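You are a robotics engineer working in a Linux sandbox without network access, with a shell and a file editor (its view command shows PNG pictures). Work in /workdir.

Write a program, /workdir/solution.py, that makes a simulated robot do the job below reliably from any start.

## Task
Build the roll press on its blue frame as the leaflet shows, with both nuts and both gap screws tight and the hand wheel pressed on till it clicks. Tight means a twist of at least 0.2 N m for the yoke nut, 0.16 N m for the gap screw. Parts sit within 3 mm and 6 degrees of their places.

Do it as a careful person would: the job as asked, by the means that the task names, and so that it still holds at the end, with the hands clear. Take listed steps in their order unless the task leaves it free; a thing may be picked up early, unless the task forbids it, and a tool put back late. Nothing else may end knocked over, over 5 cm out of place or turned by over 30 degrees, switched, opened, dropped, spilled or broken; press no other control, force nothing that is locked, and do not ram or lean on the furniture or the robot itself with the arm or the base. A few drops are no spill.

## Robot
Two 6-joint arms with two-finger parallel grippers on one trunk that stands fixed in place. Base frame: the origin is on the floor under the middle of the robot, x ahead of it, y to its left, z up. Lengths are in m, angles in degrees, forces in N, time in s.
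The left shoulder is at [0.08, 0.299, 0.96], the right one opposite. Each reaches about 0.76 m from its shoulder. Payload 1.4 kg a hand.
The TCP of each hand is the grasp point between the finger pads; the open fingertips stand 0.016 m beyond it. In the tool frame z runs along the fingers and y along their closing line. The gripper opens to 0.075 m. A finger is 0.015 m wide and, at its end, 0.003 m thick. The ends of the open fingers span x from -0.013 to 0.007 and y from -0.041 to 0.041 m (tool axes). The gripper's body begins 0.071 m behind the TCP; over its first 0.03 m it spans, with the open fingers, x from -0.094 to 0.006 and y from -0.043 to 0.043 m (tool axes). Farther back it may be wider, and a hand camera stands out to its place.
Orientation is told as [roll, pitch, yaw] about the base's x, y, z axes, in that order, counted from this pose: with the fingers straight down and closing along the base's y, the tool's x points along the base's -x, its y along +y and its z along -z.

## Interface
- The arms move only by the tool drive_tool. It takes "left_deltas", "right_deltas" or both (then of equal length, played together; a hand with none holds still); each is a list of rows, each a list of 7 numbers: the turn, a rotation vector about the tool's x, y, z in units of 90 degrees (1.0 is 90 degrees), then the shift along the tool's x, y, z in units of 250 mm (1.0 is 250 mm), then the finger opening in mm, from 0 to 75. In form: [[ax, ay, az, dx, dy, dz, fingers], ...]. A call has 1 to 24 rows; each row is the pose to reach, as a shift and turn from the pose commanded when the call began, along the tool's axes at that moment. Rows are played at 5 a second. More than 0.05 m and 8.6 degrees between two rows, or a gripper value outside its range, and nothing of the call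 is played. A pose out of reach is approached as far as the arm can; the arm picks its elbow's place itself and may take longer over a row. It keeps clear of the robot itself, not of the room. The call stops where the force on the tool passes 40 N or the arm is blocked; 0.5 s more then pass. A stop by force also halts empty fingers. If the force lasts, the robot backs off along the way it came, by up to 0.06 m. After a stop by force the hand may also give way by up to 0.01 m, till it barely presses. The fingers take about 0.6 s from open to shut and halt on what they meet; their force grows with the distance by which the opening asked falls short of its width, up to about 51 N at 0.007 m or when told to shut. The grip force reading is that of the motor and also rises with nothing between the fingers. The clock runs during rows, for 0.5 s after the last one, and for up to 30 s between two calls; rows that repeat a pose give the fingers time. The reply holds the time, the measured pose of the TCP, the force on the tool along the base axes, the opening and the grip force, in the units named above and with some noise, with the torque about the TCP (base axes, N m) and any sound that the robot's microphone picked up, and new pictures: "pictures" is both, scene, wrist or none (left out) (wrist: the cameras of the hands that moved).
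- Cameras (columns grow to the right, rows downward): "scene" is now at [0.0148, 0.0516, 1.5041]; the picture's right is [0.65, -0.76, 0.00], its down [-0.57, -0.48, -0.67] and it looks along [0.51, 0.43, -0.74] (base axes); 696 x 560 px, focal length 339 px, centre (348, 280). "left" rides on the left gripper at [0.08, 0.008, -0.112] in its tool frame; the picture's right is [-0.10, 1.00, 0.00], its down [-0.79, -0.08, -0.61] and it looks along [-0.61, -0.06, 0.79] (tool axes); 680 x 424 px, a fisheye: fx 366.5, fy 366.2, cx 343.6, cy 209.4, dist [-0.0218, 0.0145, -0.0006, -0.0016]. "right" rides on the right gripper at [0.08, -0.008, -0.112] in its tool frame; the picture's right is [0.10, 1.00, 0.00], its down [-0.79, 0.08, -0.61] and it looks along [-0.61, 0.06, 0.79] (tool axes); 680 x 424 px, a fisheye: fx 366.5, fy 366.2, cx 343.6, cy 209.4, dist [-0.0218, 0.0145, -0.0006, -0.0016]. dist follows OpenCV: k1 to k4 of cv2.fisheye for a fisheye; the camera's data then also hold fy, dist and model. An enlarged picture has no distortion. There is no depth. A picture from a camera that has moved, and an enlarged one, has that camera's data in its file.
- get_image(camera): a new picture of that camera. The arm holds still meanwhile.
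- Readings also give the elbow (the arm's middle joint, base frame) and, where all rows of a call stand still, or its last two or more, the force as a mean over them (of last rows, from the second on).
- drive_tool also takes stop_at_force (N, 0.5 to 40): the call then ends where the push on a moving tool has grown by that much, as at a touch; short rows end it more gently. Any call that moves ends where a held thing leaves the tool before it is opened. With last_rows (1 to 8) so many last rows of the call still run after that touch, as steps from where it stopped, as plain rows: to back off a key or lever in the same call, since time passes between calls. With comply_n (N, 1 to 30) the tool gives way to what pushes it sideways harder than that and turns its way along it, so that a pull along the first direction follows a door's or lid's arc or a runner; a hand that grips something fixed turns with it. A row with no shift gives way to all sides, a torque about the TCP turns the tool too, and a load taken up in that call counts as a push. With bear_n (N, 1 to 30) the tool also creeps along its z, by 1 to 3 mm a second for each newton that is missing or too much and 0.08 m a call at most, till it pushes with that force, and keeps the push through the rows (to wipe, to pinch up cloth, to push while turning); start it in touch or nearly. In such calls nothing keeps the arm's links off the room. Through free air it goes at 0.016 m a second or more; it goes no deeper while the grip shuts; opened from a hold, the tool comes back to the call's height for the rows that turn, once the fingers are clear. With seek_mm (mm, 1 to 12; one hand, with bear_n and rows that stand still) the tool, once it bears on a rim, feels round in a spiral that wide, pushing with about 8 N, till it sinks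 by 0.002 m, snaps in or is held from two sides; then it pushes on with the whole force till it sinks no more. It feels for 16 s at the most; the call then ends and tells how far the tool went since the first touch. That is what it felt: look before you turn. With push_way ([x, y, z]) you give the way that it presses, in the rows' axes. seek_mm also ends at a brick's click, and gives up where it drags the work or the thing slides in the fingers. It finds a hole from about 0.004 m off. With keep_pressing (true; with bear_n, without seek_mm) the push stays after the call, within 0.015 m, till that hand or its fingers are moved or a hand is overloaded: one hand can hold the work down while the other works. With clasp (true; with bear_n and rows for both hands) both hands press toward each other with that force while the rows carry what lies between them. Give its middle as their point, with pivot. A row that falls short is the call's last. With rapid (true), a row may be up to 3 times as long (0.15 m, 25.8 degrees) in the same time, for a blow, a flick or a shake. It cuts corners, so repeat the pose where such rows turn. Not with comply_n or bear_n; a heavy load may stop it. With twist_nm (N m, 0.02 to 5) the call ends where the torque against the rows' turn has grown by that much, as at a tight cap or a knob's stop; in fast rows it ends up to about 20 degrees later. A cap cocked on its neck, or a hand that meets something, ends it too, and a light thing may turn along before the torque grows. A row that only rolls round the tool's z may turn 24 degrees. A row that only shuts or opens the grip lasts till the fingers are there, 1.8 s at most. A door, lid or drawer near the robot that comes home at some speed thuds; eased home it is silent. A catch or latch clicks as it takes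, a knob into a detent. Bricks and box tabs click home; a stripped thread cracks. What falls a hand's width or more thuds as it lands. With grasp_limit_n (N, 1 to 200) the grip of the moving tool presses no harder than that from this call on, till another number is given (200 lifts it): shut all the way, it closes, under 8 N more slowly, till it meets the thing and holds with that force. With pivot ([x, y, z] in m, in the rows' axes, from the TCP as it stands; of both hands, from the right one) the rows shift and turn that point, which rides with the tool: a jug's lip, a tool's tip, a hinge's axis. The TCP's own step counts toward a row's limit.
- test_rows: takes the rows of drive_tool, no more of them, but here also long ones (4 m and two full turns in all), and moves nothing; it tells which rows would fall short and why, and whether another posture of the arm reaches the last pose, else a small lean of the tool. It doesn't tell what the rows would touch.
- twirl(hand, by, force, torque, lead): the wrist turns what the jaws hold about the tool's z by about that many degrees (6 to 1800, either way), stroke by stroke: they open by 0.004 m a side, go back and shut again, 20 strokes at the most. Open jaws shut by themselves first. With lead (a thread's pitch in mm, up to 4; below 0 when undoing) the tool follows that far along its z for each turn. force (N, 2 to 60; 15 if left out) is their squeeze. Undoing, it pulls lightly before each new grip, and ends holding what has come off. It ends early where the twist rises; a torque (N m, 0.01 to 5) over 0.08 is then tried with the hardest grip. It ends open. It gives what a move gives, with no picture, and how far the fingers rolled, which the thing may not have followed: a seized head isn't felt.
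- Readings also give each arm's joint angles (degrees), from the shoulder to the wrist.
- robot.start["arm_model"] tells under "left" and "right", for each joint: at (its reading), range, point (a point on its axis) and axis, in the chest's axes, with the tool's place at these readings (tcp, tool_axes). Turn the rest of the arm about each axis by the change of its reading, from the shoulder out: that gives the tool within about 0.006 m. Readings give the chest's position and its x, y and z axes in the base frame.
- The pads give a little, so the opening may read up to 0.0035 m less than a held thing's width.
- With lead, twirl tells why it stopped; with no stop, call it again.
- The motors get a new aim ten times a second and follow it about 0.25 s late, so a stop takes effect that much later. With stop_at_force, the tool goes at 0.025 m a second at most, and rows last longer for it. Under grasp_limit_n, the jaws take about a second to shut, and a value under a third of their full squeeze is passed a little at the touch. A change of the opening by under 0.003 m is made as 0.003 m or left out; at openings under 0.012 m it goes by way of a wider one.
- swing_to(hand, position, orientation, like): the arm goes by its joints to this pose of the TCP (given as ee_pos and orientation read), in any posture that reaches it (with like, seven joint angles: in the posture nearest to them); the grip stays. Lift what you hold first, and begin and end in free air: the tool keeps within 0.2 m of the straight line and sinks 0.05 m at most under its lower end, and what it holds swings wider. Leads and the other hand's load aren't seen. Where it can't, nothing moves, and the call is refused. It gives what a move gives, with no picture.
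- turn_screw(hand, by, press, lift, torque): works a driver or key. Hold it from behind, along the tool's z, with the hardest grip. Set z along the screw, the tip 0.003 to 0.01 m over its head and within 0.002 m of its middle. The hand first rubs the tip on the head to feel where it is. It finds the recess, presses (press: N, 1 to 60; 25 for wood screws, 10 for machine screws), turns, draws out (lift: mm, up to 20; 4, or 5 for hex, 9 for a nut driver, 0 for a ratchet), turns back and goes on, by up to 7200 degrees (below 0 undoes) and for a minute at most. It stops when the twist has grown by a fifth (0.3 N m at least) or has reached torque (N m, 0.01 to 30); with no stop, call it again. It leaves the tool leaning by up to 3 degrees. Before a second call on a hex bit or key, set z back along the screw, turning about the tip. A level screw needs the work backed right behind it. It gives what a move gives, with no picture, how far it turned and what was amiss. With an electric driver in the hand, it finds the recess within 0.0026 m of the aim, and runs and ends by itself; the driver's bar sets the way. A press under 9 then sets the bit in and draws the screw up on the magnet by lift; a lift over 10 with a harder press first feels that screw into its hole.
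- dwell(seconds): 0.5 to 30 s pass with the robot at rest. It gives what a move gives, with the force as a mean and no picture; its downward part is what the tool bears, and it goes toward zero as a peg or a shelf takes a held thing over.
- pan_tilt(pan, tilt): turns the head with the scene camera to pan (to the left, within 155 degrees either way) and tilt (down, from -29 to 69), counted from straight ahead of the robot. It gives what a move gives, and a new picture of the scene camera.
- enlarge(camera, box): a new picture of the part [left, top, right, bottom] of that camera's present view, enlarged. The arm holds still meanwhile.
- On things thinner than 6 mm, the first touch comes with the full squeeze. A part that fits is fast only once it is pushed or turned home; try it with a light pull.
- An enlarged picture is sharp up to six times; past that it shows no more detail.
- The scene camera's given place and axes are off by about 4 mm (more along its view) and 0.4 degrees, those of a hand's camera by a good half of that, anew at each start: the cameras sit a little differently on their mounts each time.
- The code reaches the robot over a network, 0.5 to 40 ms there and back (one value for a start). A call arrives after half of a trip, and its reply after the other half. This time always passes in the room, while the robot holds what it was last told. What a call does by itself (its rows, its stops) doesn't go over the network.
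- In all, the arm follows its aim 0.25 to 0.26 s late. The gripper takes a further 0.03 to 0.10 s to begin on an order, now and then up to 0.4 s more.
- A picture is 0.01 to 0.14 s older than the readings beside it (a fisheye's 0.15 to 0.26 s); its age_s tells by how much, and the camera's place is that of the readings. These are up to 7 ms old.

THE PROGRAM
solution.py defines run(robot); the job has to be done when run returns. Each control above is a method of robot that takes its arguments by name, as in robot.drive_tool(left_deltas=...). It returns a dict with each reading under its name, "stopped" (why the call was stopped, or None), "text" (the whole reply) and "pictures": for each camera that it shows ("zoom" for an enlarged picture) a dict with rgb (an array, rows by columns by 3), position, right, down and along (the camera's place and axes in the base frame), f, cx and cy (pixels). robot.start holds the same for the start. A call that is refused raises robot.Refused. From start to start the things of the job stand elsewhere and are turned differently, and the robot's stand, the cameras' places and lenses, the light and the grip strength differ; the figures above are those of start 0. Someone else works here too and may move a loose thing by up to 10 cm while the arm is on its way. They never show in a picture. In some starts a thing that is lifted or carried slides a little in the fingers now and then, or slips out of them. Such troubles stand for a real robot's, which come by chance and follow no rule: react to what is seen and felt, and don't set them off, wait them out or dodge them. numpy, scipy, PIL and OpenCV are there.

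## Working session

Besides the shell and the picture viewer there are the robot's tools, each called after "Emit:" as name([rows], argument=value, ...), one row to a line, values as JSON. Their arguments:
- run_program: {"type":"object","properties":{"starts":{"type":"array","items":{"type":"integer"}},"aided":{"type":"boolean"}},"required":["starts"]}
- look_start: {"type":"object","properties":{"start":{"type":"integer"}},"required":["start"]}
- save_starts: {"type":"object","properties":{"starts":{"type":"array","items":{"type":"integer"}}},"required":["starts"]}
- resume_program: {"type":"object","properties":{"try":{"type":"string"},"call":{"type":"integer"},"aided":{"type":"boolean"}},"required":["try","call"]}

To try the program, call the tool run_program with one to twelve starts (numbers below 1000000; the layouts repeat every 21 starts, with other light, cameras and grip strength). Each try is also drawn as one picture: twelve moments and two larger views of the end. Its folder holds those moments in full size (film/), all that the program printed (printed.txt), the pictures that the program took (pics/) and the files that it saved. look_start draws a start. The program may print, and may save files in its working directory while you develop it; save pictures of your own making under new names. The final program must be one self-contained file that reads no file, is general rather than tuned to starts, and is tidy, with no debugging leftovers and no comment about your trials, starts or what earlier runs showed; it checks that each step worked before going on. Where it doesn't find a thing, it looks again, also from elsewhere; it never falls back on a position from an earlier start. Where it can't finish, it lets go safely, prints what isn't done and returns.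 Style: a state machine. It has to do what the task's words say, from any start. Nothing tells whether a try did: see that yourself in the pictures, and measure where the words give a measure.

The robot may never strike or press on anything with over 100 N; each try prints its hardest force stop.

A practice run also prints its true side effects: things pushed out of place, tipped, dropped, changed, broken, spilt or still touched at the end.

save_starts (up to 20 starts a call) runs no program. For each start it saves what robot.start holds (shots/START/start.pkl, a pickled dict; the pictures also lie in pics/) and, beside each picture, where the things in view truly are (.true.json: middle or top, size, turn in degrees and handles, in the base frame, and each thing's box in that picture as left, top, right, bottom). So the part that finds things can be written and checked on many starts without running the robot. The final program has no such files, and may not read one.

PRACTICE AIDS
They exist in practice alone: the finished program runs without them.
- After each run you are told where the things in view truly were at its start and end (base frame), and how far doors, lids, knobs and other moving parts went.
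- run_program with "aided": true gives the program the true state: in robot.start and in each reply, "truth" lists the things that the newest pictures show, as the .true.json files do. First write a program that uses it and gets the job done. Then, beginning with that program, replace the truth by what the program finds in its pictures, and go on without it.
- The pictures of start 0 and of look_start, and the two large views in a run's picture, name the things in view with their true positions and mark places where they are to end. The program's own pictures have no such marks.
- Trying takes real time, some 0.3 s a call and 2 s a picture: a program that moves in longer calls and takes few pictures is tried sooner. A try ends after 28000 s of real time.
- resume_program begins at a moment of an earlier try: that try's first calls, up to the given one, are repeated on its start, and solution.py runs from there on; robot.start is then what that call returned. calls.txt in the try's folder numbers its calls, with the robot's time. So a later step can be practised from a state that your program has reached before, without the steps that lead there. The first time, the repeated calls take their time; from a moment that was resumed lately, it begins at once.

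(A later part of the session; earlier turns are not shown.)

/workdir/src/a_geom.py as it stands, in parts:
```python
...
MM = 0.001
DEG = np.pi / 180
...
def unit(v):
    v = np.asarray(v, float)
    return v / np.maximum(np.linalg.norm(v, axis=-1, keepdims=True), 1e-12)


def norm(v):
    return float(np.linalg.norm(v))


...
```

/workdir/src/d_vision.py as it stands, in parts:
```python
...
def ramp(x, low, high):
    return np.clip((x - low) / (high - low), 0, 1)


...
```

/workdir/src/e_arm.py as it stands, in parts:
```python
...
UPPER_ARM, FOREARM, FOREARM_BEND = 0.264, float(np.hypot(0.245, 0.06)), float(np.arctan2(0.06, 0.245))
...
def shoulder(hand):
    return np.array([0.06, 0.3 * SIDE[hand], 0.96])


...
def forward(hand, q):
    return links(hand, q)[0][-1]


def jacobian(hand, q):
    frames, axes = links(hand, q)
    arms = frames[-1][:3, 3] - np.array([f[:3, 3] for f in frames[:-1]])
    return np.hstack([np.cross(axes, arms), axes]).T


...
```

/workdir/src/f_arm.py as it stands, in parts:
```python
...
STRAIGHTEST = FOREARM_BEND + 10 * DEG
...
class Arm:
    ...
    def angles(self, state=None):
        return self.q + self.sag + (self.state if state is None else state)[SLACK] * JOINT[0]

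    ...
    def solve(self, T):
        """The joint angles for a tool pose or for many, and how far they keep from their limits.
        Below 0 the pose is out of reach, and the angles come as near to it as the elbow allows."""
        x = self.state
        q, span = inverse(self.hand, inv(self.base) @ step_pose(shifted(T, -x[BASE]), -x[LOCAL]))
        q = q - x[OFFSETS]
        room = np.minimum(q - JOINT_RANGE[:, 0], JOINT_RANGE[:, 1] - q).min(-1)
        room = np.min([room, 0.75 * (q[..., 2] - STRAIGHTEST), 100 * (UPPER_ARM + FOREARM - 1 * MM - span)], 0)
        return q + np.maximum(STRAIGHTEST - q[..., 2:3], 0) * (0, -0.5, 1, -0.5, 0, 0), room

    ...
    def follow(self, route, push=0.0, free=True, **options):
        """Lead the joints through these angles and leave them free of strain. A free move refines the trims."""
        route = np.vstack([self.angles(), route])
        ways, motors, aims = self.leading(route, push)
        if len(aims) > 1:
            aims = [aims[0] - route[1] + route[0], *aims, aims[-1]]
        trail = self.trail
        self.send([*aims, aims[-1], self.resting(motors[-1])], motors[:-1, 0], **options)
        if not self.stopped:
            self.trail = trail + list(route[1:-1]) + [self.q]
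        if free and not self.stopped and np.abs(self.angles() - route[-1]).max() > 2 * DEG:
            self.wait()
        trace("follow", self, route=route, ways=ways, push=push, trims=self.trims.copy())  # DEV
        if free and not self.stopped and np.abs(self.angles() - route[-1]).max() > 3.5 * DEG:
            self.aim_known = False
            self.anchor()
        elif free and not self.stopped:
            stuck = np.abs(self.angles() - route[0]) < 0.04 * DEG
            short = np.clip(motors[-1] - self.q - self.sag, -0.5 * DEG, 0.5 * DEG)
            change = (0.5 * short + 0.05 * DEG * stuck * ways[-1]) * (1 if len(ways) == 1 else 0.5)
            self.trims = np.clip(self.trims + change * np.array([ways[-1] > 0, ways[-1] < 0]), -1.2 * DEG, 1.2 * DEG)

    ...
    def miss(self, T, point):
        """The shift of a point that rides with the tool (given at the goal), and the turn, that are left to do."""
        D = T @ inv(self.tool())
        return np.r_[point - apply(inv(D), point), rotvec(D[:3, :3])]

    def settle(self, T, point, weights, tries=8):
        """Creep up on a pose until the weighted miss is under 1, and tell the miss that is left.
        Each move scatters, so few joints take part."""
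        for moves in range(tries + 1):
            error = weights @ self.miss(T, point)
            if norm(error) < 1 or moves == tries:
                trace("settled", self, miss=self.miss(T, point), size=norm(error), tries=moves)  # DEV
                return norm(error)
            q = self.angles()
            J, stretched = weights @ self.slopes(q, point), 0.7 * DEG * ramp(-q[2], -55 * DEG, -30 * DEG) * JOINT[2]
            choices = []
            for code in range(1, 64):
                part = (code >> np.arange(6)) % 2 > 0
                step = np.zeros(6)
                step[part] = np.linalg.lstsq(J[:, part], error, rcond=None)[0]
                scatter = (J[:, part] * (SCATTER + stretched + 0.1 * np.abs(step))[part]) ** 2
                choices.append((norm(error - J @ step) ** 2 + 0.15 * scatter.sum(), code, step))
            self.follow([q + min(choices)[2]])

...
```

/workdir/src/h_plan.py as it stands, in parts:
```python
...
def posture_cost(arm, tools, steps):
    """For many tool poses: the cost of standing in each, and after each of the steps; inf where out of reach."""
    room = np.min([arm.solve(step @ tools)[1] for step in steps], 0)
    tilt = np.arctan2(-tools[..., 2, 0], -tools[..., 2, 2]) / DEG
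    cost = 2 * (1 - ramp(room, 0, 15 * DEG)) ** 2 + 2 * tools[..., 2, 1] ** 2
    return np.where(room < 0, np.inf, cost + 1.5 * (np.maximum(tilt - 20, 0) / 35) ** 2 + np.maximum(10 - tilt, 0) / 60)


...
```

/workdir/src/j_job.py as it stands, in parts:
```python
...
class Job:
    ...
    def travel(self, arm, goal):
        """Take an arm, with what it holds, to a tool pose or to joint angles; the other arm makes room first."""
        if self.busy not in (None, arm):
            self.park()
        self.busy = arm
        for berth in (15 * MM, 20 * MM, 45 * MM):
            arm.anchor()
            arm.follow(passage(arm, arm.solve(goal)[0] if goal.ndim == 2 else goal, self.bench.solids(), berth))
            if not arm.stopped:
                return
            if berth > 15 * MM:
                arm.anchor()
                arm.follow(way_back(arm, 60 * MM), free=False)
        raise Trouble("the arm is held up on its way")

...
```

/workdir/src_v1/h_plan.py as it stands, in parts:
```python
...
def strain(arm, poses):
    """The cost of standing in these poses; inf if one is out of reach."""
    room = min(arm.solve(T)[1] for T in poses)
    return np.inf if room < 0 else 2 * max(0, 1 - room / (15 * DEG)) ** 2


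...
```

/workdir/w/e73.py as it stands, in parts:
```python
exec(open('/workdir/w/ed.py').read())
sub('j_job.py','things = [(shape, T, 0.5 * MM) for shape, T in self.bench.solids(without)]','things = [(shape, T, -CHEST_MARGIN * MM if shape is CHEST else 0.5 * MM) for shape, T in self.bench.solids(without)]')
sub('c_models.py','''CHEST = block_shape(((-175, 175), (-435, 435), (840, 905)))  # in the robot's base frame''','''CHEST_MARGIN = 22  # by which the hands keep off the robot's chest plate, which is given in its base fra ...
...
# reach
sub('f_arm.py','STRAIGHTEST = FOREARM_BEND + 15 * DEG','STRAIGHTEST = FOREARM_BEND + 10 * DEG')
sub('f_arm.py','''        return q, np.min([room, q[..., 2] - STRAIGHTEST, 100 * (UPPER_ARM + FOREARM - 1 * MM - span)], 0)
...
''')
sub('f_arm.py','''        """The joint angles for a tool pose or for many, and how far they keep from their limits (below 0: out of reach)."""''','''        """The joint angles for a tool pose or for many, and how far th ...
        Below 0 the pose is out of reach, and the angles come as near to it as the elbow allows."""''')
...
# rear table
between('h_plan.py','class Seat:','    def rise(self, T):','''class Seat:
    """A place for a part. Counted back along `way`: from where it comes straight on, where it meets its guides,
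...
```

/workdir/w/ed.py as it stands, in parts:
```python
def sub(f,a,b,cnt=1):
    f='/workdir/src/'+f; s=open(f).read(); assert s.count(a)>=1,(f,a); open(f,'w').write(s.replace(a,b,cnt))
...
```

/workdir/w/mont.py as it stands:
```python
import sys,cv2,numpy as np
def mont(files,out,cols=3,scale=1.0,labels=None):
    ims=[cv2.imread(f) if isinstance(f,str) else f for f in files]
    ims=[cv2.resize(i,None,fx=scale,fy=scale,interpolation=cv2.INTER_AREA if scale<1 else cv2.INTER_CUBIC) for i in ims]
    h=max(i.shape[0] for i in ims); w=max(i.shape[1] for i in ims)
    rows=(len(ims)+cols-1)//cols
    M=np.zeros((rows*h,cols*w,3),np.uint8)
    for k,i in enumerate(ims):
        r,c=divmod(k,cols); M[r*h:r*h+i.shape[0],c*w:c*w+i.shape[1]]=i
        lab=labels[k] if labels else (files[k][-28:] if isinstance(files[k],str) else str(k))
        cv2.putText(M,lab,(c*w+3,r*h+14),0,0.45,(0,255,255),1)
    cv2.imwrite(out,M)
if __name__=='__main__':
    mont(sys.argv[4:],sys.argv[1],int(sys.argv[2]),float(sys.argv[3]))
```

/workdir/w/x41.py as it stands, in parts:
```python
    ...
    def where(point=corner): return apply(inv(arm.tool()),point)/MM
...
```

```bash
cd /workdir && export OMP_NUM_THREADS=1 && cat > w/t81.py <<'E'
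import pickle,numpy as np,sys
np.set_printoptions(precision=2,suppress=True,linewidth=190)
L=pickle.load(open(f'/workdir/runs/{sys.argv[1]}/log.pkl','rb'))
a,b=int(sys.argv[2]),int(sys.argv[3]); D=np.degrees
for e in L:
    if a<=e['n']<=b and e['tag']=='follow':
        r=e['route']; print(e['n'],e['hand'][0],len(r),'J3',round(D(e['q'][2])),'w',D(r[-1]-r[0])[1:4],'g',D(e['angles']-r[0])[1:4],'tr+',D(e['trims'][0][1:4]),'tr-',D(e['trims'][1][1:4]),'F',e['wrench'][:3].round(0))
E
python3 w/t81.py 043_start214 700 765
```

```text
709 r 4 J3 95 w [-3.1  -1.16  4.26] g [-3.62 -2.42  6.21] tr+ [ 0.58 -0.26  0.7 ] tr- [-0.31 -0.86 -0.31] F [ 1. -0.  0.]
710 r 15 J3 113 w [-5.64 17.74  0.39] g [-5.29 17.7   1.02] tr+ [ 0.58 -0.26  0.57] tr- [-0.19 -0.74 -0.31] F [-1. -0.  0.]
713 r 4 J3 115 w [ 5.78  1.57 -8.21] g [ 5.5   1.97 -7.97] tr+ [ 0.49 -0.25  0.57] tr- [-0.19 -0.74 -0.44] F [ 0. -0. -1.]
716 r 2 J3 115 w [ 0.3   0.   -0.77] g [ 0.14 -0.02 -1.01] tr+ [ 0.56 -0.35  0.57] tr- [-0.19 -0.74 -0.5 ] F [ 0. -1.  0.]
717 r 2 J3 115 w [0.   0.   0.57] g [-0.01  0.    1.21] tr+ [ 0.64 -0.35  0.57] tr- [-0.19 -0.74 -0.38] F [1. 0. 0.]
718 r 2 J3 115 w [ 0.    0.   -0.63] g [ 0.01 -0.04 -0.61] tr+ [ 0.64 -0.35  0.32] tr- [-0.19 -0.74 -0.38] F [ 1.  0. -1.]
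720 r 5 J3 114 w [-6.43 -0.94  7.37] g [-7.2  -1.21  7.88] tr+ [ 0.64 -0.35  0.32] tr- [-0.19 -0.74 -0.39] F [-1.  0.  1.]
722 r 22 J3 51 w [ 22.31 -62.56  44.21] g [ 22.51 -62.89  44.13] tr+ [ 0.64 -0.35  0.2 ] tr- [-0.06 -0.67 -0.39] F [-2. -1. -1.]
727 r 2 J3 50 w [0.  0.  0.4] g [-0.03 -0.12  1.28] tr+ [ 0.6  -0.27  0.2 ] tr- [-0.06 -0.67 -0.37] F [-0. -0. -1.]
728 r 2 J3 50 w [ 0.    0.   -0.61] g [ 0.02 -0.49 -0.89] tr+ [ 0.6  -0.27 -0.05] tr- [-0.06 -0.67 -0.37] F [-3. -2. -2.]
729 r 2 J3 50 w [0.15 0.   0.71] g [ 0.02 -0.15  0.56] tr+ [ 0.6  -0.27 -0.05] tr- [-0.06 -0.67 -0.23] F [-0.  0. -1.]
730 r 3 J3 51 w [ 0.9   1.4  -1.55] g [ 1.38  0.96 -1.55] tr+ [ 0.71 -0.27  0.02] tr- [-0.06 -0.67 -0.23] F [-0.  0. -1.]
733 r 2 J3 50 w [0. 0. 0.] g [ 0.06 -0.21 -0.01] tr+ [ 0.59 -0.16  0.02] tr- [-0.06 -0.67 -0.23] F [-3. -2. -1.]
734 r 2 J3 50 w [0.   0.   0.15] g [ 0.   -0.61  0.79] tr+ [ 0.59 -0.16  0.02] tr- [-0.06 -0.67 -0.23] F [-0.  0. -1.]
735 r 2 J3 49 w [0.35 0.   0.  ] g [ 0.35 -0.23 -0.01] tr+ [ 0.59 -0.16 -0.23] tr- [-0.06 -0.67 -0.23] F [-2. -1. -1.]
736 r 2 J3 48 w [0.   0.   0.16] g [ 0.05 -1.24  0.42] tr+ [ 0.59 -0.16 -0.23] tr- [-0.06 -0.67 -0.23] F [-2. -1. -0.]
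737 r 2 J3 48 w [0.6  0.   0.74] g [ 1.2  -0.32  0.7 ] tr+ [ 0.59 -0.16 -0.36] tr- [-0.06 -0.67 -0.23] F [-2. -1. -1.]
738 r 2 J3 47 w [-0.47  0.    0.35] g [ 0.01 -1.19  0.89] tr+ [ 0.34 -0.16 -0.34] tr- [-0.06 -0.67 -0.23] F [-3. -1. -1.]
742 r 2 J3 45 w [0.14 0.   0.63] g [ 0.73 -1.06  0.92] tr+ [ 0.34 -0.16 -0.59] tr- [-0.35 -0.67 -0.23] F [-2. -2. -1.]
744 r 2 J3 43 w [-0.14  0.    0.59] g [ 0.03 -2.12  0.7 ] tr+ [ 0.09 -0.16 -0.73] tr- [-0.35 -0.67 -0.23] F [-2. -1. -1.]
745 r 2 J3 42 w [0.8  0.   1.48] g [ 1.48 -1.62  1.71] tr+ [ 0.09 -0.16 -0.79] tr- [-0.48 -0.67 -0.23] F [-1. -1. -1.]
746 r 2 J3 41 w [0.   0.   1.36] g [ 0.02 -0.69  0.79] tr+ [-0.16 -0.16 -0.9 ] tr- [-0.48 -0.67 -0.23] F [-3. -1. -1.]
747 r 2 J3 39 w [0.32 0.   1.14] g [ 0.02 -2.    1.29] tr+ [-0.16 -0.16 -0.65] tr- [-0.48 -0.67 -0.23] F [-1. -0. -0.]
748 r 2 J3 38 w [1.23 0.   1.27] g [ 1.21 -0.78  1.61] tr+ [ 0.04 -0.16 -0.73] tr- [-0.48 -0.67 -0.23] F [-1. -2. -1.]
752 r 2 J3 34 w [0.36 0.   0.32] g [ 0.63 -4.09  1.12] tr+ [ 0.05 -0.16 -0.9 ] tr- [-0.48 -0.67 -0.23] F [-1. -0. -0.]
754 r 2 J3 32 w [1.68 0.   1.88] g [ 2.81 -2.09  2.59] tr+ [-0.09 -0.16 -1.15] tr- [-0.48 -0.67 -0.23] F [ 4.  2. -0.]
756 r 2 J3 28 w [-0.24  0.    1.02] g [ 0.23 -4.37  2.05] tr+ [-0.34 -0.16 -1.2 ] tr- [-0.48 -0.67 -0.23] F [-1. -1. -1.]
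758 r 2 J3 18 w [1.66 0.   1.59] g [ 4.02 -9.4   4.69] tr+ [-0.34 -0.16 -1.2 ] tr- [-0.72 -0.67 -0.23] F [0. 0. 0.]
759 r 2 J3 18 w [2.2  0.   2.25] g [ 1.44 -0.05  0.85] tr+ [-0.59 -0.16 -1.2 ] tr- [-0.72 -0.67 -0.23] F [-0. -1. -1.]
760 r 2 J3 18 w [0.69 0.   2.15] g [-0.04 -0.22  1.  ] tr+ [-0.34 -0.16 -0.95] tr- [-0.72 -0.67 -0.23] F [-2.  0. -1.]
763 r 2 J3 16 w [0.85 0.   1.47] g [ 0.03 -1.88  0.68] tr+ [-0.04 -0.16 -0.7 ] tr- [-0.72 -0.67 -0.23] F [-0. -1.  1.]
765 r 2 J3 20 w [1.78 0.   1.64] g [0.38 3.62 0.47] tr+ [ 0.26 -0.16 -0.45] tr- [-0.72 -0.67 -0.23] F [-0. -0. -1.]
```

```bash
cd /workdir && export OMP_NUM_THREADS=1 && cat > w/t82.py <<'E'
# statistics of non-commanded joint drift in fine moves, by J3 angle and trims mean
import pickle,numpy as np,glob
np.set_printoptions(precision=2,suppress=True,linewidth=190)
D=np.degrees; rows=[]
for f in sorted(glob.glob('/workdir/runs/043_*/log.pkl')):
    L=pickle.load(open(f,'rb'))
    for e in L:
        if e['tag']=='follow' and len(e['route'])==2 and np.ndim(e['push'])==0:
            r=e['route']; w=D(r[-1]-r[0]); g=D(e['angles']-r[0])
            rows.append(np.r_[D(e['q'][2]),w,g,D(e['trims'][0]),D(e['trims'][1]),e['weight']])
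R=np.array(rows); print(len(R))
for j in range(6):
    for lo,hi in ((0,30),(30,40),(40,55),(55,80),(80,180)):
        m=(R[:,0]>=lo)&(R[:,0]<hi)&(np.abs(R[:,1+j])<0.01)
        m2=(R[:,0]>=lo)&(R[:,0]<hi)&(np.abs(R[:,1+j])>0.04)
        g=R[m,7+j]; tm=(R[m,13+j]+R[m,19+j])/2
        e=(R[m2,7+j]-R[m2,1+j]); s=np.sign(R[m2,1+j])
        print('J',j+1,lo,hi,'idle n',m.sum(),'mean %.2f sd %.2f'%(g.mean(),g.std()),'trim mean %.2f sd %.2f'%(tm.mean(),tm.std()),'corr %.2f'%(np.corrcoef(g,tm)[0,1] if m.sum()>3 else 0),'| moved n',m2.sum(),'err %.2f sd %.2f along %.2f'%(e.mean(),e.std(),(e*s).mean()))
E
python3 w/t82.py 2>&1 | grep -v Warn
```

```text
2050
J 1 0 30 idle n 18 mean 0.00 sd 0.02 trim mean -0.27 sd 0.17 corr 0.66 | moved n 1 err -0.03 sd 0.00 along 0.03
J 1 30 40 idle n 101 mean 0.00 sd 0.02 trim mean -0.14 sd 0.14 corr 0.29 | moved n 23 err -0.06 sd 0.13 along -0.04
J 1 40 55 idle n 771 mean -0.00 sd 0.01 trim mean -0.04 sd 0.09 corr 0.08 | moved n 142 err -0.01 sd 0.11 along -0.04
J 1 55 80 idle n 427 mean -0.00 sd 0.01 trim mean -0.07 sd 0.09 corr 0.11 | moved n 79 err -0.01 sd 0.12 along -0.05
J 1 80 180 idle n 365 mean -0.01 sd 0.05 trim mean 0.04 sd 0.22 corr -0.58 | moved n 119 err -0.10 sd 0.25 along -0.14
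J 2 0 30 idle n 5 mean -0.11 sd 0.22 trim mean -0.12 sd 0.14 corr 0.44 | moved n 14 err -0.21 sd 1.06 along -0.06
J 2 30 40 idle n 22 mean -0.09 sd 0.37 trim mean -0.20 sd 0.24 corr 0.21 | moved n 102 err -0.01 sd 0.57 along 0.10
J 2 40 55 idle n 348 mean 0.00 sd 0.07 trim mean -0.22 sd 0.26 corr 0.11 | moved n 566 err 0.08 sd 0.34 along -0.10
J 2 55 80 idle n 330 mean -0.00 sd 0.04 trim mean -0.43 sd 0.36 corr -0.03 | moved n 176 err -0.02 sd 0.27 along -0.09
J 2 80 180 idle n 275 mean -0.00 sd 0.02 trim mean -0.20 sd 0.18 corr 0.00 | moved n 207 err -0.08 sd 0.25 along -0.14
J 3 0 30 idle n 17 mean -1.04 sd 3.34 trim mean -0.35 sd 0.08 corr -0.11 | moved n 2 err -0.41 sd 0.08 along 0.41
J 3 30 40 idle n 116 mean -0.21 sd 0.96 trim mean -0.28 sd 0.15 corr -0.03 | moved n 8 err 0.12 sd 0.72 along 0.09
J 3 40 55 idle n 778 mean 0.02 sd 0.36 trim mean -0.31 sd 0.21 corr 0.07 | moved n 136 err -0.02 sd 0.60 along 0.03
J 3 55 80 idle n 160 mean 0.00 sd 0.13 trim mean -0.20 sd 0.33 corr -0.04 | moved n 346 err 0.02 sd 0.42 along -0.08
J 3 80 180 idle n 343 mean -0.00 sd 0.03 trim mean -0.27 sd 0.27 corr 0.05 | moved n 142 err -0.07 sd 0.34 along -0.12
J 4 0 30 idle n 3 mean -0.69 sd 0.82 trim mean 0.04 sd 0.09 corr 0.00 | moved n 16 err 0.02 sd 1.39 along 0.36
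J 4 30 40 idle n 25 mean -0.12 sd 0.32 trim mean -0.11 sd 0.22 corr 0.48 | moved n 99 err -0.03 sd 0.51 along 0.09
J 4 40 55 idle n 296 mean -0.00 sd 0.14 trim mean 0.07 sd 0.27 corr -0.29 | moved n 616 err -0.04 sd 0.40 along -0.00
J 4 55 80 idle n 237 mean 0.00 sd 0.08 trim mean -0.11 sd 0.20 corr 0.01 | moved n 268 err -0.00 sd 0.33 along -0.06
J 4 80 180 idle n 150 mean 0.00 sd 0.04 trim mean -0.08 sd 0.14 corr 0.16 | moved n 336 err 0.58 sd 1.10 along -0.63
J 5 0 30 idle n 12 mean 0.03 sd 0.06 trim mean -0.03 sd 0.04 corr -0.21 | moved n 7 err -0.04 sd 0.13 along -0.04
J 5 30 40 idle n 59 mean -0.01 sd 0.03 trim mean -0.02 sd 0.08 corr -0.08 | moved n 65 err -0.05 sd 0.18 along -0.03
J 5 40 55 idle n 422 mean -0.00 sd 0.05 trim mean 0.03 sd 0.21 corr -0.26 | moved n 488 err -0.00 sd 0.17 along -0.05
J 5 55 80 idle n 215 mean -0.00 sd 0.03 trim mean 0.04 sd 0.10 corr -0.06 | moved n 290 err 0.02 sd 0.18 along -0.04
J 5 80 180 idle n 154 mean 0.01 sd 0.08 trim mean -0.08 sd 0.35 corr -0.27 | moved n 329 err 0.23 sd 0.47 along -0.23
J 6 0 30 idle n 7 mean 0.02 sd 0.05 trim mean -0.42 sd 0.18 corr 0.66 | moved n 12 err -0.01 sd 0.16 along -0.03
J 6 30 40 idle n 45 mean 0.00 sd 0.04 trim mean -0.11 sd 0.16 corr 0.29 | moved n 79 err -0.01 sd 0.14 along -0.03
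J 6 40 55 idle n 358 mean -0.00 sd 0.03 trim mean -0.02 sd 0.11 corr 0.09 | moved n 553 err 0.01 sd 0.15 along -0.04
J 6 55 80 idle n 231 mean 0.00 sd 0.03 trim mean -0.03 sd 0.11 corr -0.01 | moved n 274 err 0.01 sd 0.14 along -0.02
J 6 80 180 idle n 122 mean -0.00 sd 0.03 trim mean -0.03 sd 0.16 corr 0.09 | moved n 359 err -0.58 sd 1.12 along -0.61
```

```bash
cd /workdir && export OMP_NUM_THREADS=1 && head -5 runs/043_start214/calls.txt | cut -c1-200; grep -c swing_to runs/043_start214/calls.txt; grep swing_to runs/043_start214/calls.txt | cut -c1-70 | tr '\n' ';' | cut -c1-1500; python3 -c "import matplotlib; print(matplotlib.__version__)"; cat w/dev.py | head -60; cat src/a_geom.py
```

```text
1 1.5 s swing_to
2 2.6 s swing_to
3 3.6 s pan_tilt
4 3.6 s enlarge
5 4.3 s enlarge
3
1 1.5 s swing_to;2 2.6 s swing_to;365 598.6 s swing_to;
import glob,os,pickle,json,sys
for _f in sorted(glob.glob('/workdir/src/*.py'))+['/workdir/w/devlib.py']: exec(compile(open(_f).read(),_f,'exec'))
def note(*a): print(*[round(float(x), 3) if isinstance(x, (float, np.floating)) else x for x in a])
def replay(*a): pass
np.set_printoptions(precision=2,suppress=True,linewidth=170)
sys.path.insert(0,'/workdir/w')
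from mont import mont
def loadpic(f):
    f=f[:-4] if f.endswith('.png') else f
    p=pickle.load(open(f+'.pkl','rb')) if os.path.exists(f+'.pkl') else json.load(open(f+'.json'))
    p['rgb']=cv2.imread(f+'.png')[:,:,::-1].copy(); return p
def loadkept(f):
    a=list(Loader(open(f,'rb')).load()); a[3].rgb=cv2.imdecode(a[3].rgb,1); return a
def loadck(f): return converted(Loader(open(f,'rb')).load()[0])
def draw(view,items,flip=False,scale=1,crop=None,pad=25):
    im=cv2.resize(view.rgb[:,:,::-1],None,fx=scale,fy=scale,interpolation=cv2.INTER_CUBIC).copy(); allu=[]
    for sh,T in items:
        P,_,_,col,cont,_=sh.outline(apply(inv(T),view.T[:3,3]))
        u=(view.project(apply(T,P))+.5)*scale-.5; allu.append(u)
        for q,c in zip(u,cont):
            if np.abs(q).max()<5000: cv2.circle(im,(int(q[0]*16),int(q[1]*16)),10,(0,255,0) if c else (255,0,255),-1,cv2.LINE_AA,4)
    if crop:
        u=allu[-1]; a=np.maximum(u.min(0)-pad,0).astype(int); b=(u.max(0)+pad).astype(int); im=im[a[1]:b[1],a[0]:b[0]]
    return im[::-1,::-1].copy() if flip else im
def drawres(v,shape,T,bl,scale=2,reach=5,flip=True):
    im=cv2.resize((255*(v.rgb/255)**.75).astype(np.uint8)[:,:,::-1],None,fx=scale,fy=scale,interpolation=cv2.INTER_CUBIC).copy()
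    P,uv,nr,col,con,idx=seen_edges(shape,T,v,bl); off,w=nearest_edges(v,uv,nr,col,con,reach)
    for u,n,o,k,c in zip((uv+.5)*scale-.5,nr,off,w,con):
        a=tuple((u*16).astype(int)); b=tuple(((u+n*o*scale*4)*16).astype(int))
        if k>.05: cv2.line(im,a,b,(0,0,255),1,cv2.LINE_AA,4)
        cv2.circle(im,a,20,((0,255,0) if c else (255,0,255)) if k>.05 else (255,255,0),-1,cv2.LINE_AA,4)
    return im[::-1,::-1].copy() if flip else im
from functools import lru_cache

import cv2
import numpy as np
from scipy.spatial import cKDTree
from scipy.spatial.transform import Rotation

MM = 0.001
DEG = np.pi / 180
EX, EY, EZ = np.eye(3)


# ---------------------------------------------------------------- poses

def unit(v):
    v = np.asarray(v, float)
    return v / np.maximum(np.linalg.norm(v, axis=-1, keepdims=True), 1e-12)


def norm(v):
    return float(np.linalg.norm(v))


def rot(v):
    return cv2.Rodrigues(np.array(v, float))[0]


def rotvec(R):
    return Rotation.from_matrix(R).as_rotvec()


def pose(p=(0, 0, 0), R=None):
    T = np.eye(4)
    T[:3, 3] = p
    if R is not None:
        T[:3, :3] = R
    return T


def inv(T):
    return pose(-T[:3, :3].T @ T[:3, 3], T[:3, :3].T)


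def apply(T, P):
    return np.asarray(P, float) @ T[:3, :3].T + T[:3, 3]


def step_pose(T, d):
    """T moved by the shift d[:3] and the turn d[3:], both in its own axes."""
    return T @ pose(d[:3], rot(d[3:]))


def pose_step(A, B):
    """The step that takes A to B."""
    D = inv(A) @ B
    return np.r_[D[:3, 3], rotvec(D[:3, :3])]


def blend(A, B, s):
    return step_pose(A, s * pose_step(A, B))


def shifted(T, v):
    return pose(v) @ T


def turned(T, point, turn):
    """T turned by the rotation vector `turn` about a line through `point`."""
    return pose(point, rot(turn)) @ pose(-np.asarray(point)) @ T


def heading(T):
    return float(np.arctan2(T[1, 0] - T[0, 1], T[0, 0] + T[1, 1]))


def wrap(a, period=2 * np.pi):
    return (a + period / 2) % period - period / 2


def skew(v):
    return np.array([[0, -v[2], v[1]], [v[2], 0, -v[0]], [-v[1], v[0], 0.0]])Traceback (most recent call last):
  File "<string>", line 1, in <module>
    import matplotlib; print(matplotlib.__version__)
    ^^^^^^^^^^^^^^^^^
ModuleNotFoundError: No module named 'matplotlib'
```

```bash
cd /workdir && export OMP_NUM_THREADS=1 && cat > w/t83.py <<'E'
# aim bias (without trims) after long free moves, as a Cartesian offset, over time
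exec(open('/workdir/w/dev.py').read())
import re
D=np.degrees
for run in sys.argv[1:]:
    L=pickle.load(open(f'/workdir/runs/{run}/log.pkl','rb'))
    sw=[int(l.split()[0]) for l in open(f'/workdir/runs/{run}/calls.txt') if 'swing_to' in l]
    print(run,sw)
    for hand in ('left','right'):
        out=[]
        for e in L:
            if e['tag']=='follow' and e['hand']==hand and np.ndim(e['push'])==0 and e['weight']<3 and len(e['route'])>3:
                r=e['route']; w=e['ways'][-1]
                if (np.abs(r[-1]-r[-3])[1:4]>0.5*DEG).all() and e['q'][2]>45*DEG and np.abs(e['wrench'][:3]).max()<4:
                    tr=np.where(w>0,e['trims'][0],np.where(w<0,e['trims'][1],0))
                    b=(e['angles']-r[-1])-tr; b[[0,4,5]]=0
                    J=jacobian(hand,e['q']); d=J@b; rad=unit(np.r_[(forward(hand,e['q'])[:3,3]-shoulder(hand))[:2],0])
                    out.append((e['n'],d[:3]@rad/MM,d[2]/MM,D(b.sum())))
        o=np.array(out)
        if len(o)<8: continue
        for ch in np.array_split(o,min(8,len(o)//4)): print(' ',hand[0],int(ch[0,0]),int(ch[-1,0]),len(ch),'rad,z,pitch',ch[:,1:].mean(0).round(1),'sd',ch[:,1:].std(0).round(1))
E
python3 w/t83.py 043_start214 043_start215 043_start231
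```

```text
043_start214 [1, 2, 365]
  l 16 183 15 rad,z,pitch [-1.2 -2.2  0.4] sd [1.3 3.4 0.5]
  l 234 478 15 rad,z,pitch [-1.5 -3.7  0.5] sd [0.9 1.8 0.3]
  l 479 496 15 rad,z,pitch [-2.3 -2.9  0.4] sd [0.5 0.8 0.1]
  l 497 514 15 rad,z,pitch [-2.6 -3.4  0.6] sd [0.6 0.4 0.2]
  l 515 824 15 rad,z,pitch [-1.5 -3.5  0.5] sd [1.2 1.4 0.3]
  l 825 844 15 rad,z,pitch [-2.4 -3.3  0.6] sd [0.6 0.8 0.1]
  l 845 865 15 rad,z,pitch [-2.6 -3.5  0.7] sd [1.1 1.2 0.4]
  l 867 898 15 rad,z,pitch [-2.1 -3.5  0.5] sd [1.5 1.3 0.5]
  r 31 316 17 rad,z,pitch [-1.8 -2.6  0.5] sd [1.6 2.5 0.3]
  r 321 626 17 rad,z,pitch [-2.4  0.7  0.3] sd [1.1 2.2 0.7]
  r 627 649 17 rad,z,pitch [-1.3  2.2  0. ] sd [0.6 0.5 0.9]
  r 650 670 17 rad,z,pitch [-1.1  2.3  0. ] sd [0.9 0.5 0.9]
  r 671 794 17 rad,z,pitch [-0.6  2.   0. ] sd [1.5 1.9 0.4]
  r 814 957 17 rad,z,pitch [-1.5 -0.3  0.4] sd [2.  2.6 0.5]
  r 958 980 17 rad,z,pitch [-0.1  2.1  0.1] sd [0.7 0.8 0.2]
  r 981 1023 17 rad,z,pitch [-0.5  2.   0.2] sd [0.9 1.1 0.3]
043_start215 [1, 2, 1069]
  l 16 229 15 rad,z,pitch [-1.6 -3.1  0.5] sd [1.3 2.1 0.3]
  l 233 483 15 rad,z,pitch [-0.7 -3.4  0.4] sd [0.9 2.  0.2]
  l 485 516 15 rad,z,pitch [-0.6 -3.4  0.4] sd [0.4 0.6 0.2]
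  l 518 545 14 rad,z,pitch [-0.5 -3.1  0.3] sd [0.6 0.6 0.3]
  l 546 731 14 rad,z,pitch [-0.4 -3.7  0.3] sd [0.9 2.  0.4]
  l 732 748 14 rad,z,pitch [-0.1 -2.9  0.1] sd [0.8 0.6 0.3]
  l 749 765 14 rad,z,pitch [-0.6 -3.3  0.3] sd [0.5 0.5 0.2]
  l 766 998 14 rad,z,pitch [-0.9 -3.   0.4] sd [1.  1.4 0.2]
  r 31 426 18 rad,z,pitch [-1.4 -2.5  0.4] sd [0.9 2.  0.2]
  r 464 624 18 rad,z,pitch [-2.3 -3.8  0.7] sd [0.6 1.7 0.2]
  r 625 644 17 rad,z,pitch [-2.4 -3.1  0.7] sd [0.6 0.6 0.2]
  r 645 683 17 rad,z,pitch [-2.1 -3.5  0.5] sd [0.9 0.9 0.3]
  r 684 862 17 rad,z,pitch [-1.9 -1.8  0.4] sd [0.9 1.8 0.1]
  r 863 894 17 rad,z,pitch [-2.  -0.6  0.3] sd [0.8 1.8 0.2]
  r 895 916 17 rad,z,pitch [-2.  -1.3  0.4] sd [1.  1.8 0.4]
  r 917 1068 17 rad,z,pitch [-1.4 -2.4  0.3] sd [2.1 1.8 0.5]
043_start231 [1, 2]
  l 13 128 23 rad,z,pitch [-1.1 -1.7  0.3] sd [1.2 1.2 0.2]
  l 131 296 23 rad,z,pitch [-1.5 -2.1  0.4] sd [1.1 1.5 0.2]
  l 300 496 23 rad,z,pitch [-0.3 -3.   0.4] sd [1.2 1.5 0.1]
  l 498 538 23 rad,z,pitch [ 1.3 -3.2  0.2] sd [0.5 0.7 0.1]
  l 542 683 23 rad,z,pitch [ 0.3 -3.6  0.3] sd [0.9 1.2 0.2]
  l 690 785 23 rad,z,pitch [ 0.1 -4.4  0.6] sd [0.8 1.5 0.2]
  l 786 839 23 rad,z,pitch [-0.1 -4.   0.6] sd [0.5 0.7 0.2]
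  l 840 1066 22 rad,z,pitch [ 0.3 -4.3  0.5] sd [1.4 2.2 0.2]
```

```bash
cd /workdir && export OMP_NUM_THREADS=1 && cat > w/t84.py <<'E'
exec(open('/workdir/w/dev.py').read())
D=np.degrees
run,hand,a,b=sys.argv[1],sys.argv[2],int(sys.argv[3]),int(sys.argv[4])
L=pickle.load(open(f'/workdir/runs/{run}/log.pkl','rb'))
s=''
for e in L:
    if e['tag']=='follow' and e['hand']==hand and a<=e['n']<=b and np.ndim(e['push'])==0 and len(e['route'])>3:
        r=e['route']; w=e['ways'][-1]
        tr=np.where(w>0,e['trims'][0],np.where(w<0,e['trims'][1],0))
        bb=(e['angles']-r[-1])-tr; bb[[0,4,5]]=0
        J=jacobian(hand,e['q']); d=J@bb; rad=unit(np.r_[(forward(hand,e['q'])[:3,3]-shoulder(hand))[:2],0])
        s+=f"{e['n']}:({d[:3]@rad/MM:.0f},{d[2]/MM:.0f},{D(bb.sum()):.1f}|J3 {D(r[:,2].min()):.0f}) "
print(s)
E
python3 w/t84.py 043_start214 right 250 630; grep -n "SHORT\|STOPPED" runs/043_start214/notes.txt | cut -c1-150 | head; grep "^\[\(3[0-9][0-9]\|4[0-4][0-9]\) .*==" runs/043_start214/notes.txt | cut -c1-50 | tr '\n' ' '
```

```text
312:(-2,0,0.4|J3 94) 316:(-3,-2,0.7|J3 135) 321:(-4,-2,0.3|J3 135) 322:(-2,-3,0.6|J3 51) 342:(-2,-4,0.4|J3 55) 346:(-3,0,0.5|J3 55) 387:(-3,1,0.4|J3 94) 391:(-3,2,0.2|J3 143) 397:(-3,2,0.3|J3 143) 399:(-1,-2,0.5|J3 36) 462:(1,8,-0.7|J3 24) 464:(-6,-0,0.9|J3 19) 566:(-5,-1,0.8|J3 95) 570:(-3,3,0.5|J3 108) 577:(-4,1,0.4|J3 109) 578:(1,-2,0.3|J3 37) 588:(-0,-2,0.6|J3 25) 609:(-1,6,-0.2|J3 23) 610:(-2,-4,0.3|J3 20) 618:(-2,1,0.6|J3 70) 619:(-2,1,-0.9|J3 69) 620:(-3,1,1.4|J3 70) 621:(-0,3,-0.7|J3 69) 622:(-2,3,1.0|J3 69) 623:(-1,1,-0.5|J3 69) 624:(-3,1,1.2|J3 70) 625:(-0,3,-0.8|J3 69) 626:(-2,4,0.7|J3 69) 627:(-1,2,-0.9|J3 69) 628:(-2,1,1.1|J3 70) 629:(-1,2,-0.6|J3 69) 
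244:[364 598s] STOPPED drive_tool stopped in row 13 (left hand): the arm was blocked; the commanded pose is now the measured one
[304 502s] == lower left upper half bearing [305 503s] == release left upper half bearing [307 506s] == inspect left upper half bearing [309 507s] == complete left upper half bearing [309 507s] == choose right upper half bearing [309 507s] == pick right upper half bearing [321 531s] == carry right upper half bearing [326 539s] == insert right upper half bearing [339 553s] == lower right upper half bearing [340 555s] == release right upper half bearing [342 558s] == inspect right upper half bearing [344 559s] == complete right upper half bearing [344 559s] == choose yoke [344 559s] == pick yoke [363 594s] == carry yoke [371 606s] == insert yoke [379 614s] == lower yoke [380 616s] == release yoke [382 620s] == inspect yoke [384 621s] == complete yoke [384 621s] == choose left yoke nut [384 621s] == pick left yoke nut [397 647s] == carry left yoke nut [406 660s] == insert left yoke nut 
```

```bash
cd /workdir && export OMP_NUM_THREADS=1 && python3 - <<'E'
import pickle,numpy as np,sys
np.set_printoptions(precision=1,suppress=True,linewidth=190)
L=pickle.load(open(f'/workdir/runs/043_start214/log.pkl','rb')); D=np.degrees
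for e in L:
    if 524<=e['n']<=540 and e['tag']=='follow':
        r=e['route']; print(e['n'],e['hand'][0],len(r),'q',D(e['q']).round(0),'w',D(r[-1]-r[0]),'g',D(e['angles']-r[0]),'F',e['wrench'].round(1), round(e['width']*1000,1))
E
grep "^\[5[23][0-9] " runs/043_start214/notes.txt | cut -c1-170
```

```text
524 l 2 q [ 33.  51.  62.  40. 133.  49.] w [ 0.   0.  -0.6  0.4  0.1  0. ] g [ 0.  -0.  -0.9  0.5  0.  -0. ] F [ 1.9 -1.6  0.6 -0.  -0.  -0. ] 37.4
525 l 19 q [ 14.  51.  63.  40.  49. -50.] w [-18.5  -0.5   1.4  -1.4 -84.7 -99.8] g [-18.5  -0.2   0.4  -0.5 -84.6 -99.2] F [ 0.3 -1.5  0.5 -0.1  0.1  0. ] 22.0
526 l 19 q [ 33.  52.  61.  41. 133.  50.] w [18.5  0.9 -1.5  1.9 84.8 99.6] g [18.5  0.7 -1.2  1.6 84.9 99.5] F [ 0.5  0.1  0.  -0.   0.  -0. ] 37.0
530 l 8 q [ 28.  38.  89.  10. 110.  15.] w [ -4.9 -13.4  27.2 -32.1 -23.9 -34.2] g [ -5.  -13.6  27.3 -31.9 -23.8 -34.1] F [-1.5  0.6 -0.7 -0.   0.  -0. ] 37.0
531 l 2 q [ 28.  38.  89.   9. 109.  15.] w [ 0.   0.   0.6 -1.2 -0.4  0. ] g [-0.1  0.  -0.  -0.6 -0.5  0. ] F [ 0.7  0.1 -0.7  0.  -0.   0. ] 37.0
532 l 2 q [ 27.  38.  90.   9. 109.  15.] w [ 0.   0.   0.3  0.  -0.4  0. ] g [-0.  -0.   0.8  0.  -0.5  0. ] F [-1.2  0.2 -0.5 -0.   0.  -0. ] 37.0
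533 l 2 q [ 28.  38.  90.   8. 109.  15.] w [ 0.   0.   0.  -0.9  0.  -0.4] g [ 0.   0.  -0.  -1.2  0.  -0.3] F [-0.1  0.1 -0.3 -0.  -0.  -0. ] 37.0
534 l 2 q [ 27.  38.  89.   8. 109.  15.] w [0.  0.  0.  0.4 0.  0. ] g [-0.   0.  -0.1  0.1 -0.  -0. ] F [-0.6 -0.4 -0.2 -0.  -0.   0. ] 37.0
535 l 2 q [ 27.  38.  90.   9. 109.  15.] w [0.  0.  0.  0.4 0.  0.3] g [ 0.   0.   0.   0.8 -0.   0.3] F [-0.7  0.5 -0.3  0.   0.  -0. ] 37.0
536 l 2 q [ 28.  38.  88.   9. 109.  16.] w [ 0.   0.  -0.2  0.   0.   0.2] g [ 0.  -0.  -1.1 -0.   0.   0.2] F [ 1.1  0.1 -0.5 -0.   0.  -0. ] 37.0
539 l 11 q [ 33.  52.  57.  47. 134.  50.] w [  5.3  13.1 -31.7  38.5  24.8  34.2] g [  5.4  13.5 -31.3  38.3  25.   34.3] F [-0.2  0.4 -0.4  0.   0.  -0. ] 37.0
[524 961s]   settled 4 0.91 [-0.86  0.72 -1.93  0.35  0.52  0.37]
[525 967s] stroke [-1.22  0.08 -0.27] [ 0.31 -1.5   0.5 ] 0.04 22.0
[528 973s]   locate 0.54 [-0.22  0.35  0.42 -0.07  0.    0.03] chi 0.3
[529 973s] knob 0.39 [-0.06  0.27 -0.41  0.05  0.01  0.  ] 0.0
[529 973s] == tighten left yoke nut
[536 983s]   settled 6 5.16 [-4.33  2.02 -6.05  1.33  0.84  0.26]
[536 983s] TROUBLE the fingers do not get round the left yoke nut
[536 983s] == recover left yoke nut
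[536 983s] == inspect left yoke nut
[538 984s]   locate 0.61 [-0.61 -1.04  0.14  0.15  0.02 -0.06] chi 1.0
[538 984s] check left yoke nut 0.75 125 [ 0.01 -0.19 -0.51 -0.05  0.29 -0.  ] 0.72 0.25
[538 984s] == reach_knob left yoke nut
[538 984s] winding left [ 0.77  0.   -0.64] [0. 0. 7.] -75.0 30.0
```

```bash
cd /workdir && export OMP_NUM_THREADS=1 && cat w/ed.py && cat > w/e74.py <<'E'
exec(open('/workdir/w/ed.py').read())
sub('f_arm.py','''        """The joint angles for a tool pose or for many, and how far they keep from their limits.
        Below 0 the pose is out of reach, and the angles come as near to it as the elbow allows."""''','''        """The joint angles for a tool pose or for many, and how far they keep from their limits (below 0: out of reach)."""''')
sub('f_arm.py','''        room = np.min([room, 0.75 * (q[..., 2] - STRAIGHTEST), 100 * (UPPER_ARM + FOREARM - 1 * MM - span)], 0)
        return q + np.maximum(STRAIGHTEST - q[..., 2:3], 0) * (0, -0.5, 1, -0.5, 0, 0), room''','''        return q, np.min([room, 0.75 * (q[..., 2] - STRAIGHTEST), 100 * (UPPER_ARM + FOREARM - 1 * MM - span)], 0)''')
sub('f_arm.py','''        """Lead the joints through these angles and leave them free of strain. A free move refines the trims."""
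        route = np.vstack([self.angles(), route])''','''        """Lead the joints through these angles, as near as the elbow allows, and leave them free of strain.
        A free move refines the trims."""
        route = np.vstack([self.angles(), route])
        route[1:] += np.maximum(STRAIGHTEST - route[1:, 2:3], 0) * (0, -0.5, 1, -0.5, 0, 0)''')
sub('f_arm.py','''        for moves in range(tries + 1):
            error = weights @ self.miss(T, point)
            if norm(error) < 1 or moves == tries:''','''        for moves in range(tries + 5):
            error = weights @ self.miss(T, point)
            if norm(error) < (1 if moves < tries else 1.6) or moves == tries + 4:''')
sub('f_arm.py','''        """Creep up on a pose until the weighted miss is under 1, and tell the miss that is left.
        Each move scatters, so few joints take part."""''','''        """Creep up on a pose until the weighted miss is under 1 (after so many tries, a little more will do),
        and tell the miss that is left. Each move scatters, so few joints take part."""''')
sub('j_job.py','''        self.busy = arm
        for berth''','''        arm.aim_known &= arm is self.busy and arm.load is not None
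        self.busy = arm
        for berth''')
sub('h_plan.py','''    cost = 2 * (1 - ramp(room, 0, 15 * DEG)) ** 2 + 2 * tools[..., 2, 1] ** 2''','''    cost = 2 * (1 - ramp(room, 0, 15 * DEG)) ** 2 + 8 * (1 - ramp(room, 0, 5.4 * DEG)) + 2 * tools[..., 2, 1] ** 2''')
E
python3 w/e74.py && cat w/t80.py && time python3 w/t80.py 2>&1 | cut -c1-200
```

```text
def sub(f,a,b,cnt=1):
    f='/workdir/src/'+f; s=open(f).read(); assert s.count(a)>=1,(f,a); open(f,'w').write(s.replace(a,b,cnt))
def between(f,a,b,new):
    f='/workdir/src/'+f; s=open(f).read(); i=s.index(a); j=s.index(b,i); open(f,'w').write(s[:i]+new+s[j:])
exec(open('/workdir/w/dev.py').read())
import time
for r in sorted(glob.glob('runs/043_*')+glob.glob('runs/038_*')):
    txt=open(r+'/notes.txt').read().splitlines()
    for nm in ('rear feed table','front feed table'):
        l=[x for x in txt if x.endswith('== choose '+nm)]
        if not l or (nm[0]=='f' and r[-3:] not in ('216','215')): continue
        job=loadck(f"{r}/c{int(l[0][1:].split()[0]):04d}_choose.ck"); seat=job.seats[0]; t0=time.time()
        m=best_move(job.arms,[p for p in job.bench.parts if p.kind is seat.kind],seat,job.bench,[])
        if m is None: print(r[-3:],nm,'NONE'); continue
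        arm=[a for a in job.arms if a.hand[0]==m.note[1][-1][0]][0]; g=seat.kind.grips[m.note[1][-1][1]]
        print(r[-3:],nm[0],m.note[:2],'tilt',round(np.degrees(np.arccos(-g.T[2,2]))),'J3',[round(arm.solve(seat.at(x)@g.T)[0][2]/DEG) for x in (seat.drop,seat.approach/2,seat.approach)],round(time.time()-t0,1))
202 r (8.4, [('r', 215)]) tilt 50 J3 [34, 33, 35] 0.7
203 r (12.7, [('r', 27), ('l', 213)]) tilt 48 J3 [34, 33, 34] 0.9
204 r (8.8, [('r', 216)]) tilt 51 J3 [35, 34, 36] 0.7
207 r (8.3, [('r', 215)]) tilt 50 J3 [35, 35, 36] 0.2
209 r (13.7, [('r', 64), ('l', 212)]) tilt 47 J3 [34, 33, 34] 1.0
212 r (7.8, [('r', 214)]) tilt 49 J3 [34, 33, 34] 0.2
214 r (9.2, [('r', 216)]) tilt 51 J3 [32, 31, 33] 0.7
215 r (14.5, [('r', 30), ('l', 214)]) tilt 49 J3 [33, 33, 34] 0.9
215 f (5.0, [('r', 66)]) tilt 60 J3 [97, 97, 96] 0.0
216 r (9.1, [('r', 216)]) tilt 51 J3 [32, 32, 34] 0.9
216 f (3.6, [('r', 65)]) tilt 55 J3 [92, 91, 91] 0.0
217 r (8.3, [('r', 215)]) tilt 50 J3 [35, 35, 37] 0.2
219 r (7.2, [('r', 213)]) tilt 48 J3 [36, 35, 37] 0.3
220 r (9.0, [('r', 216)]) tilt 51 J3 [33, 33, 34] 0.7
221 r (8.0, [('r', 214)]) tilt 49 J3 [32, 31, 33] 0.2
227 r (8.6, [('r', 215)]) tilt 50 J3 [32, 32, 33] 0.7
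231 r (3.6, [('l', 194)]) tilt 20 J3 [96, 95, 94] 1.2
real	0m10.108s
user	0m10.045s
sys	0m0.040s
```

```bash
cd /workdir && export OMP_NUM_THREADS=1; grep -n "TROUBLE" runs/043_*/notes.txt | cut -c10-130 | awk -F'TROUBLE' '{k=substr($1,1,8) $2; c[k]++; if(!(k in f)) f[k]=$1} END{for(k in c) print f[k], k, c[k]}' | sort | cut -c1-150; grep -n "" runs/043_start216/notes.txt | grep -A28 "== pick yoke" | head -60 | cut -c1-150
```

```text
start213/notes.txt:562:[862 1808s]  start213 the fingers do not get round the gap screw 8
start214/notes.txt:357:[536 983s]  start214 the fingers do not get round the left yoke nut 1
start214/notes.txt:46:[79 160s]  start214 the half bearing is not where it was seen 1
start214/notes.txt:497:[772 1496s]  start214 the left gap screw cannot be lined up 1
start214/notes.txt:677:[1021 2198s]  start214 no arm can bring the rear feed table to its place 8
start216/notes.txt:181:[280 450s]  start216 the half bearing is not where it was seen 1
start216/notes.txt:247:[376 600s]  start216 the fingers do not get round the yoke 1
start216/notes.txt:264:[402 640s]  start216 the yoke is not seen in the fingers 1
start216/notes.txt:714:[1064 2257s]  start216 no arm can bring the front feed table to its place 8
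start219/notes.txt:160:[233 353s]  start219 the double bearing is not where it was seen 1
start219/notes.txt:743:[1036 2257s]  start219 the hand wheel is not where it was seen 1
start220/notes.txt:121:[180 305s]  start220 the double bearing is not where it was seen 1
start227/notes.txt:130:[196 327s]  start227 the double bearing is not where it was seen 1
start227/notes.txt:648:[887 2081s]  start227 no arm can bring the rear feed table to its place 8
start231/notes.txt:655:[929 1821s]  start231 the hand wheel is not seen in the fingers 1
start239/notes.txt:49:[62 141s]  start239 a part slipped out of the fingers 1
start239/notes.txt:95:[118 254s]  start239 the lower roll is not where it was seen 8
241:[354 563s] == pick yoke
242:[361 582s]   locate 0.84 [ 6.37  4.5  -4.04  0.13  0.04  0.34] chi 13.8
243:[361 582s] part yoke 0.84 [ 5.46  2.48 -0.27 -0.01 -0.01  0.19]
244:[366 588s]   locate 0.77 [ 4.39 -2.76 -2.53  0.18 -0.07  0.02] chi 10.7
245:[366 588s] part yoke 0.77 [ 3.83 -2.01 -0.36  0.06 -0.08  0.04]
246:[376 600s]   settled 10 2.09 [-1.69  0.06 -2.28  1.02  1.47  0.18]
247:[376 600s] TROUBLE the fingers do not get round the yoke
248:[376 600s] == recover yoke
249:[376 600s] == survey yoke
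250:[386 610s] stock 8 of 8 [] []
251:[386 610s] == choose yoke
252:[386 610s] plan yoke yoke (3.0, [('l', 164)], 0) [ 0.64 -0.02 -0.77] [ 0.64  0.   -0.77] 0.0
253:[386 610s] == pick yoke
254:[390 625s]   locate 0.84 [ 0.05  5.12 -5.12  0.18  0.01  0.42] chi 16.2
255:[390 625s] part yoke 0.84 [ 0.27  3.32 -0.3   0.01 -0.05  0.32]
256:[394 630s]   locate 0.73 [-0.68 -2.1  -1.91  0.17 -0.13  0.08] chi 8.0
257:[394 630s] part yoke 0.73 [-0.39 -1.5  -0.38  0.07 -0.1   0.13]
258:[395 632s]   settled 1 0.55 [ 0.41 -0.3   0.21  0.7  -0.15  0.39]
259:[396 633s] width 23.7 24.0
260:[397 635s] == carry yoke
261:[400 640s]   locate 0.63 [-4.14 -2.55  2.63 -0.19  0.16 -0.23] chi 11.6
262:[401 640s] held 0.1 23 [ 0.42  0.56  1.29 -0.09  0.18  0.05]
263:[402 640s] held 0.21 55 [ -9.62   0.91 -23.25   1.68  29.62  -0.14]
264:[402 640s] TROUBLE the yoke is not seen in the fingers
265:[402 640s] == recover yoke
266:[402 640s] == put_back yoke
267:[403 643s] == carry yoke
268:[405 648s] == lay_down yoke
269:[406 648s] held 0.11 28 [-0.95  0.66 -3.27  0.7   0.49 -0.17]
270:[407 648s] held 0.23 59 [-14.     0.86 -21.66   2.34  33.36  -1.27]
271:[415 659s]   settled 3 11.31 [-15.15  13.95 -17.41   3.     3.29  -0.26]
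272:[418 664s] == choose yoke
273:[418 664s] plan yoke yoke (2.0, [('l', 161)], 0) [ 0.42  0.   -0.91] [ 0.42  0.   -0.91] 0.0
274:[418 664s] == pick yoke
275:[421 668s]   locate 0.9 [ 0.88 -1.2  -0.61  0.24 -0.06 -0.36] chi 0.8
276:[421 668s] part yoke 0.9 [ 0.7  -1.01  0.    0.15 -0.05 -0.35]
277:[425 673s]   locate 0.84 [-0.37 -0.07 -1.61  0.22 -0.08  0.13] chi 4.9
278:[425 673s] part yoke 0.84 [-0.38 -0.   -0.28  0.12 -0.08  0.14]
279:[429 678s]   settled 4 0.71 [ 0.28 -0.41  0.88  0.   -0.27  0.31]
280:[430 679s] width 23.7 24.0
281:[431 681s] == carry yoke
282:[434 687s]   locate 0.67 [ 1.1   1.24  1.51  0.06 -0.01  0.08] chi 2.1
283:[435 687s] held 0.77 188 [-0.4   0.36 -3.58  1.43  2.12 -0.07]
284:[438 692s]   settled 3 0.8 [-0.83  0.07 -2.92 -0.52 -0.73  0.1 ]
285:[438 692s] == insert yoke
286:[442 696s]   locate 0.69 [-2.39  0.71 -0.49  0.04  0.14 -0.04] chi 6.3
287:[443 697s]   settled 1 0.65 [0.43 0.07 1.24 0.17 0.08 0.08]
288:[445 698s]   locate 0.72 [-0.56  0.11 -0.07  0.01  0.03  0.02] chi 2.0
289:[446 700s] dive [-0.67  0.21  9.01  0.43  1.2  -0.01] 12.887 [ 0.3  0.3 -5.5]
290:[446 700s] == lower yoke
291:[447 702s] lowered [-0.25  0.64 -0.42 -0.13 -0.15  0.26] 0.0 [-1.9  1.  -4.5]
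292:[447 702s] == release yoke
293:[449 705s] == inspect yoke
294:[451 706s]   locate 0.7 [-0.24  0.57  0.07  0.04  0.02  0.03] chi 0.3
295:[451 706s] check yoke 0.85 209 [-0.16 -0.23 -0.06 -0.08 -0.23  0.01] 0.79 0.26
296:[451 706s] == complete yoke
297:[451 706s] == choose left yoke nut
298:[451 706s] plan left yoke nut left  (2.0, [('r', 44)], 0) [ 0.71  0.   -0.71] [ 0.29  0.65 -0.71] 0.0
299:[451 706s] == pick left yoke nut
300:[457 722s]   locate 0.68 [-1.31 -1.59 -0.   -0.02  0.03 -0.03] chi 0.3
```

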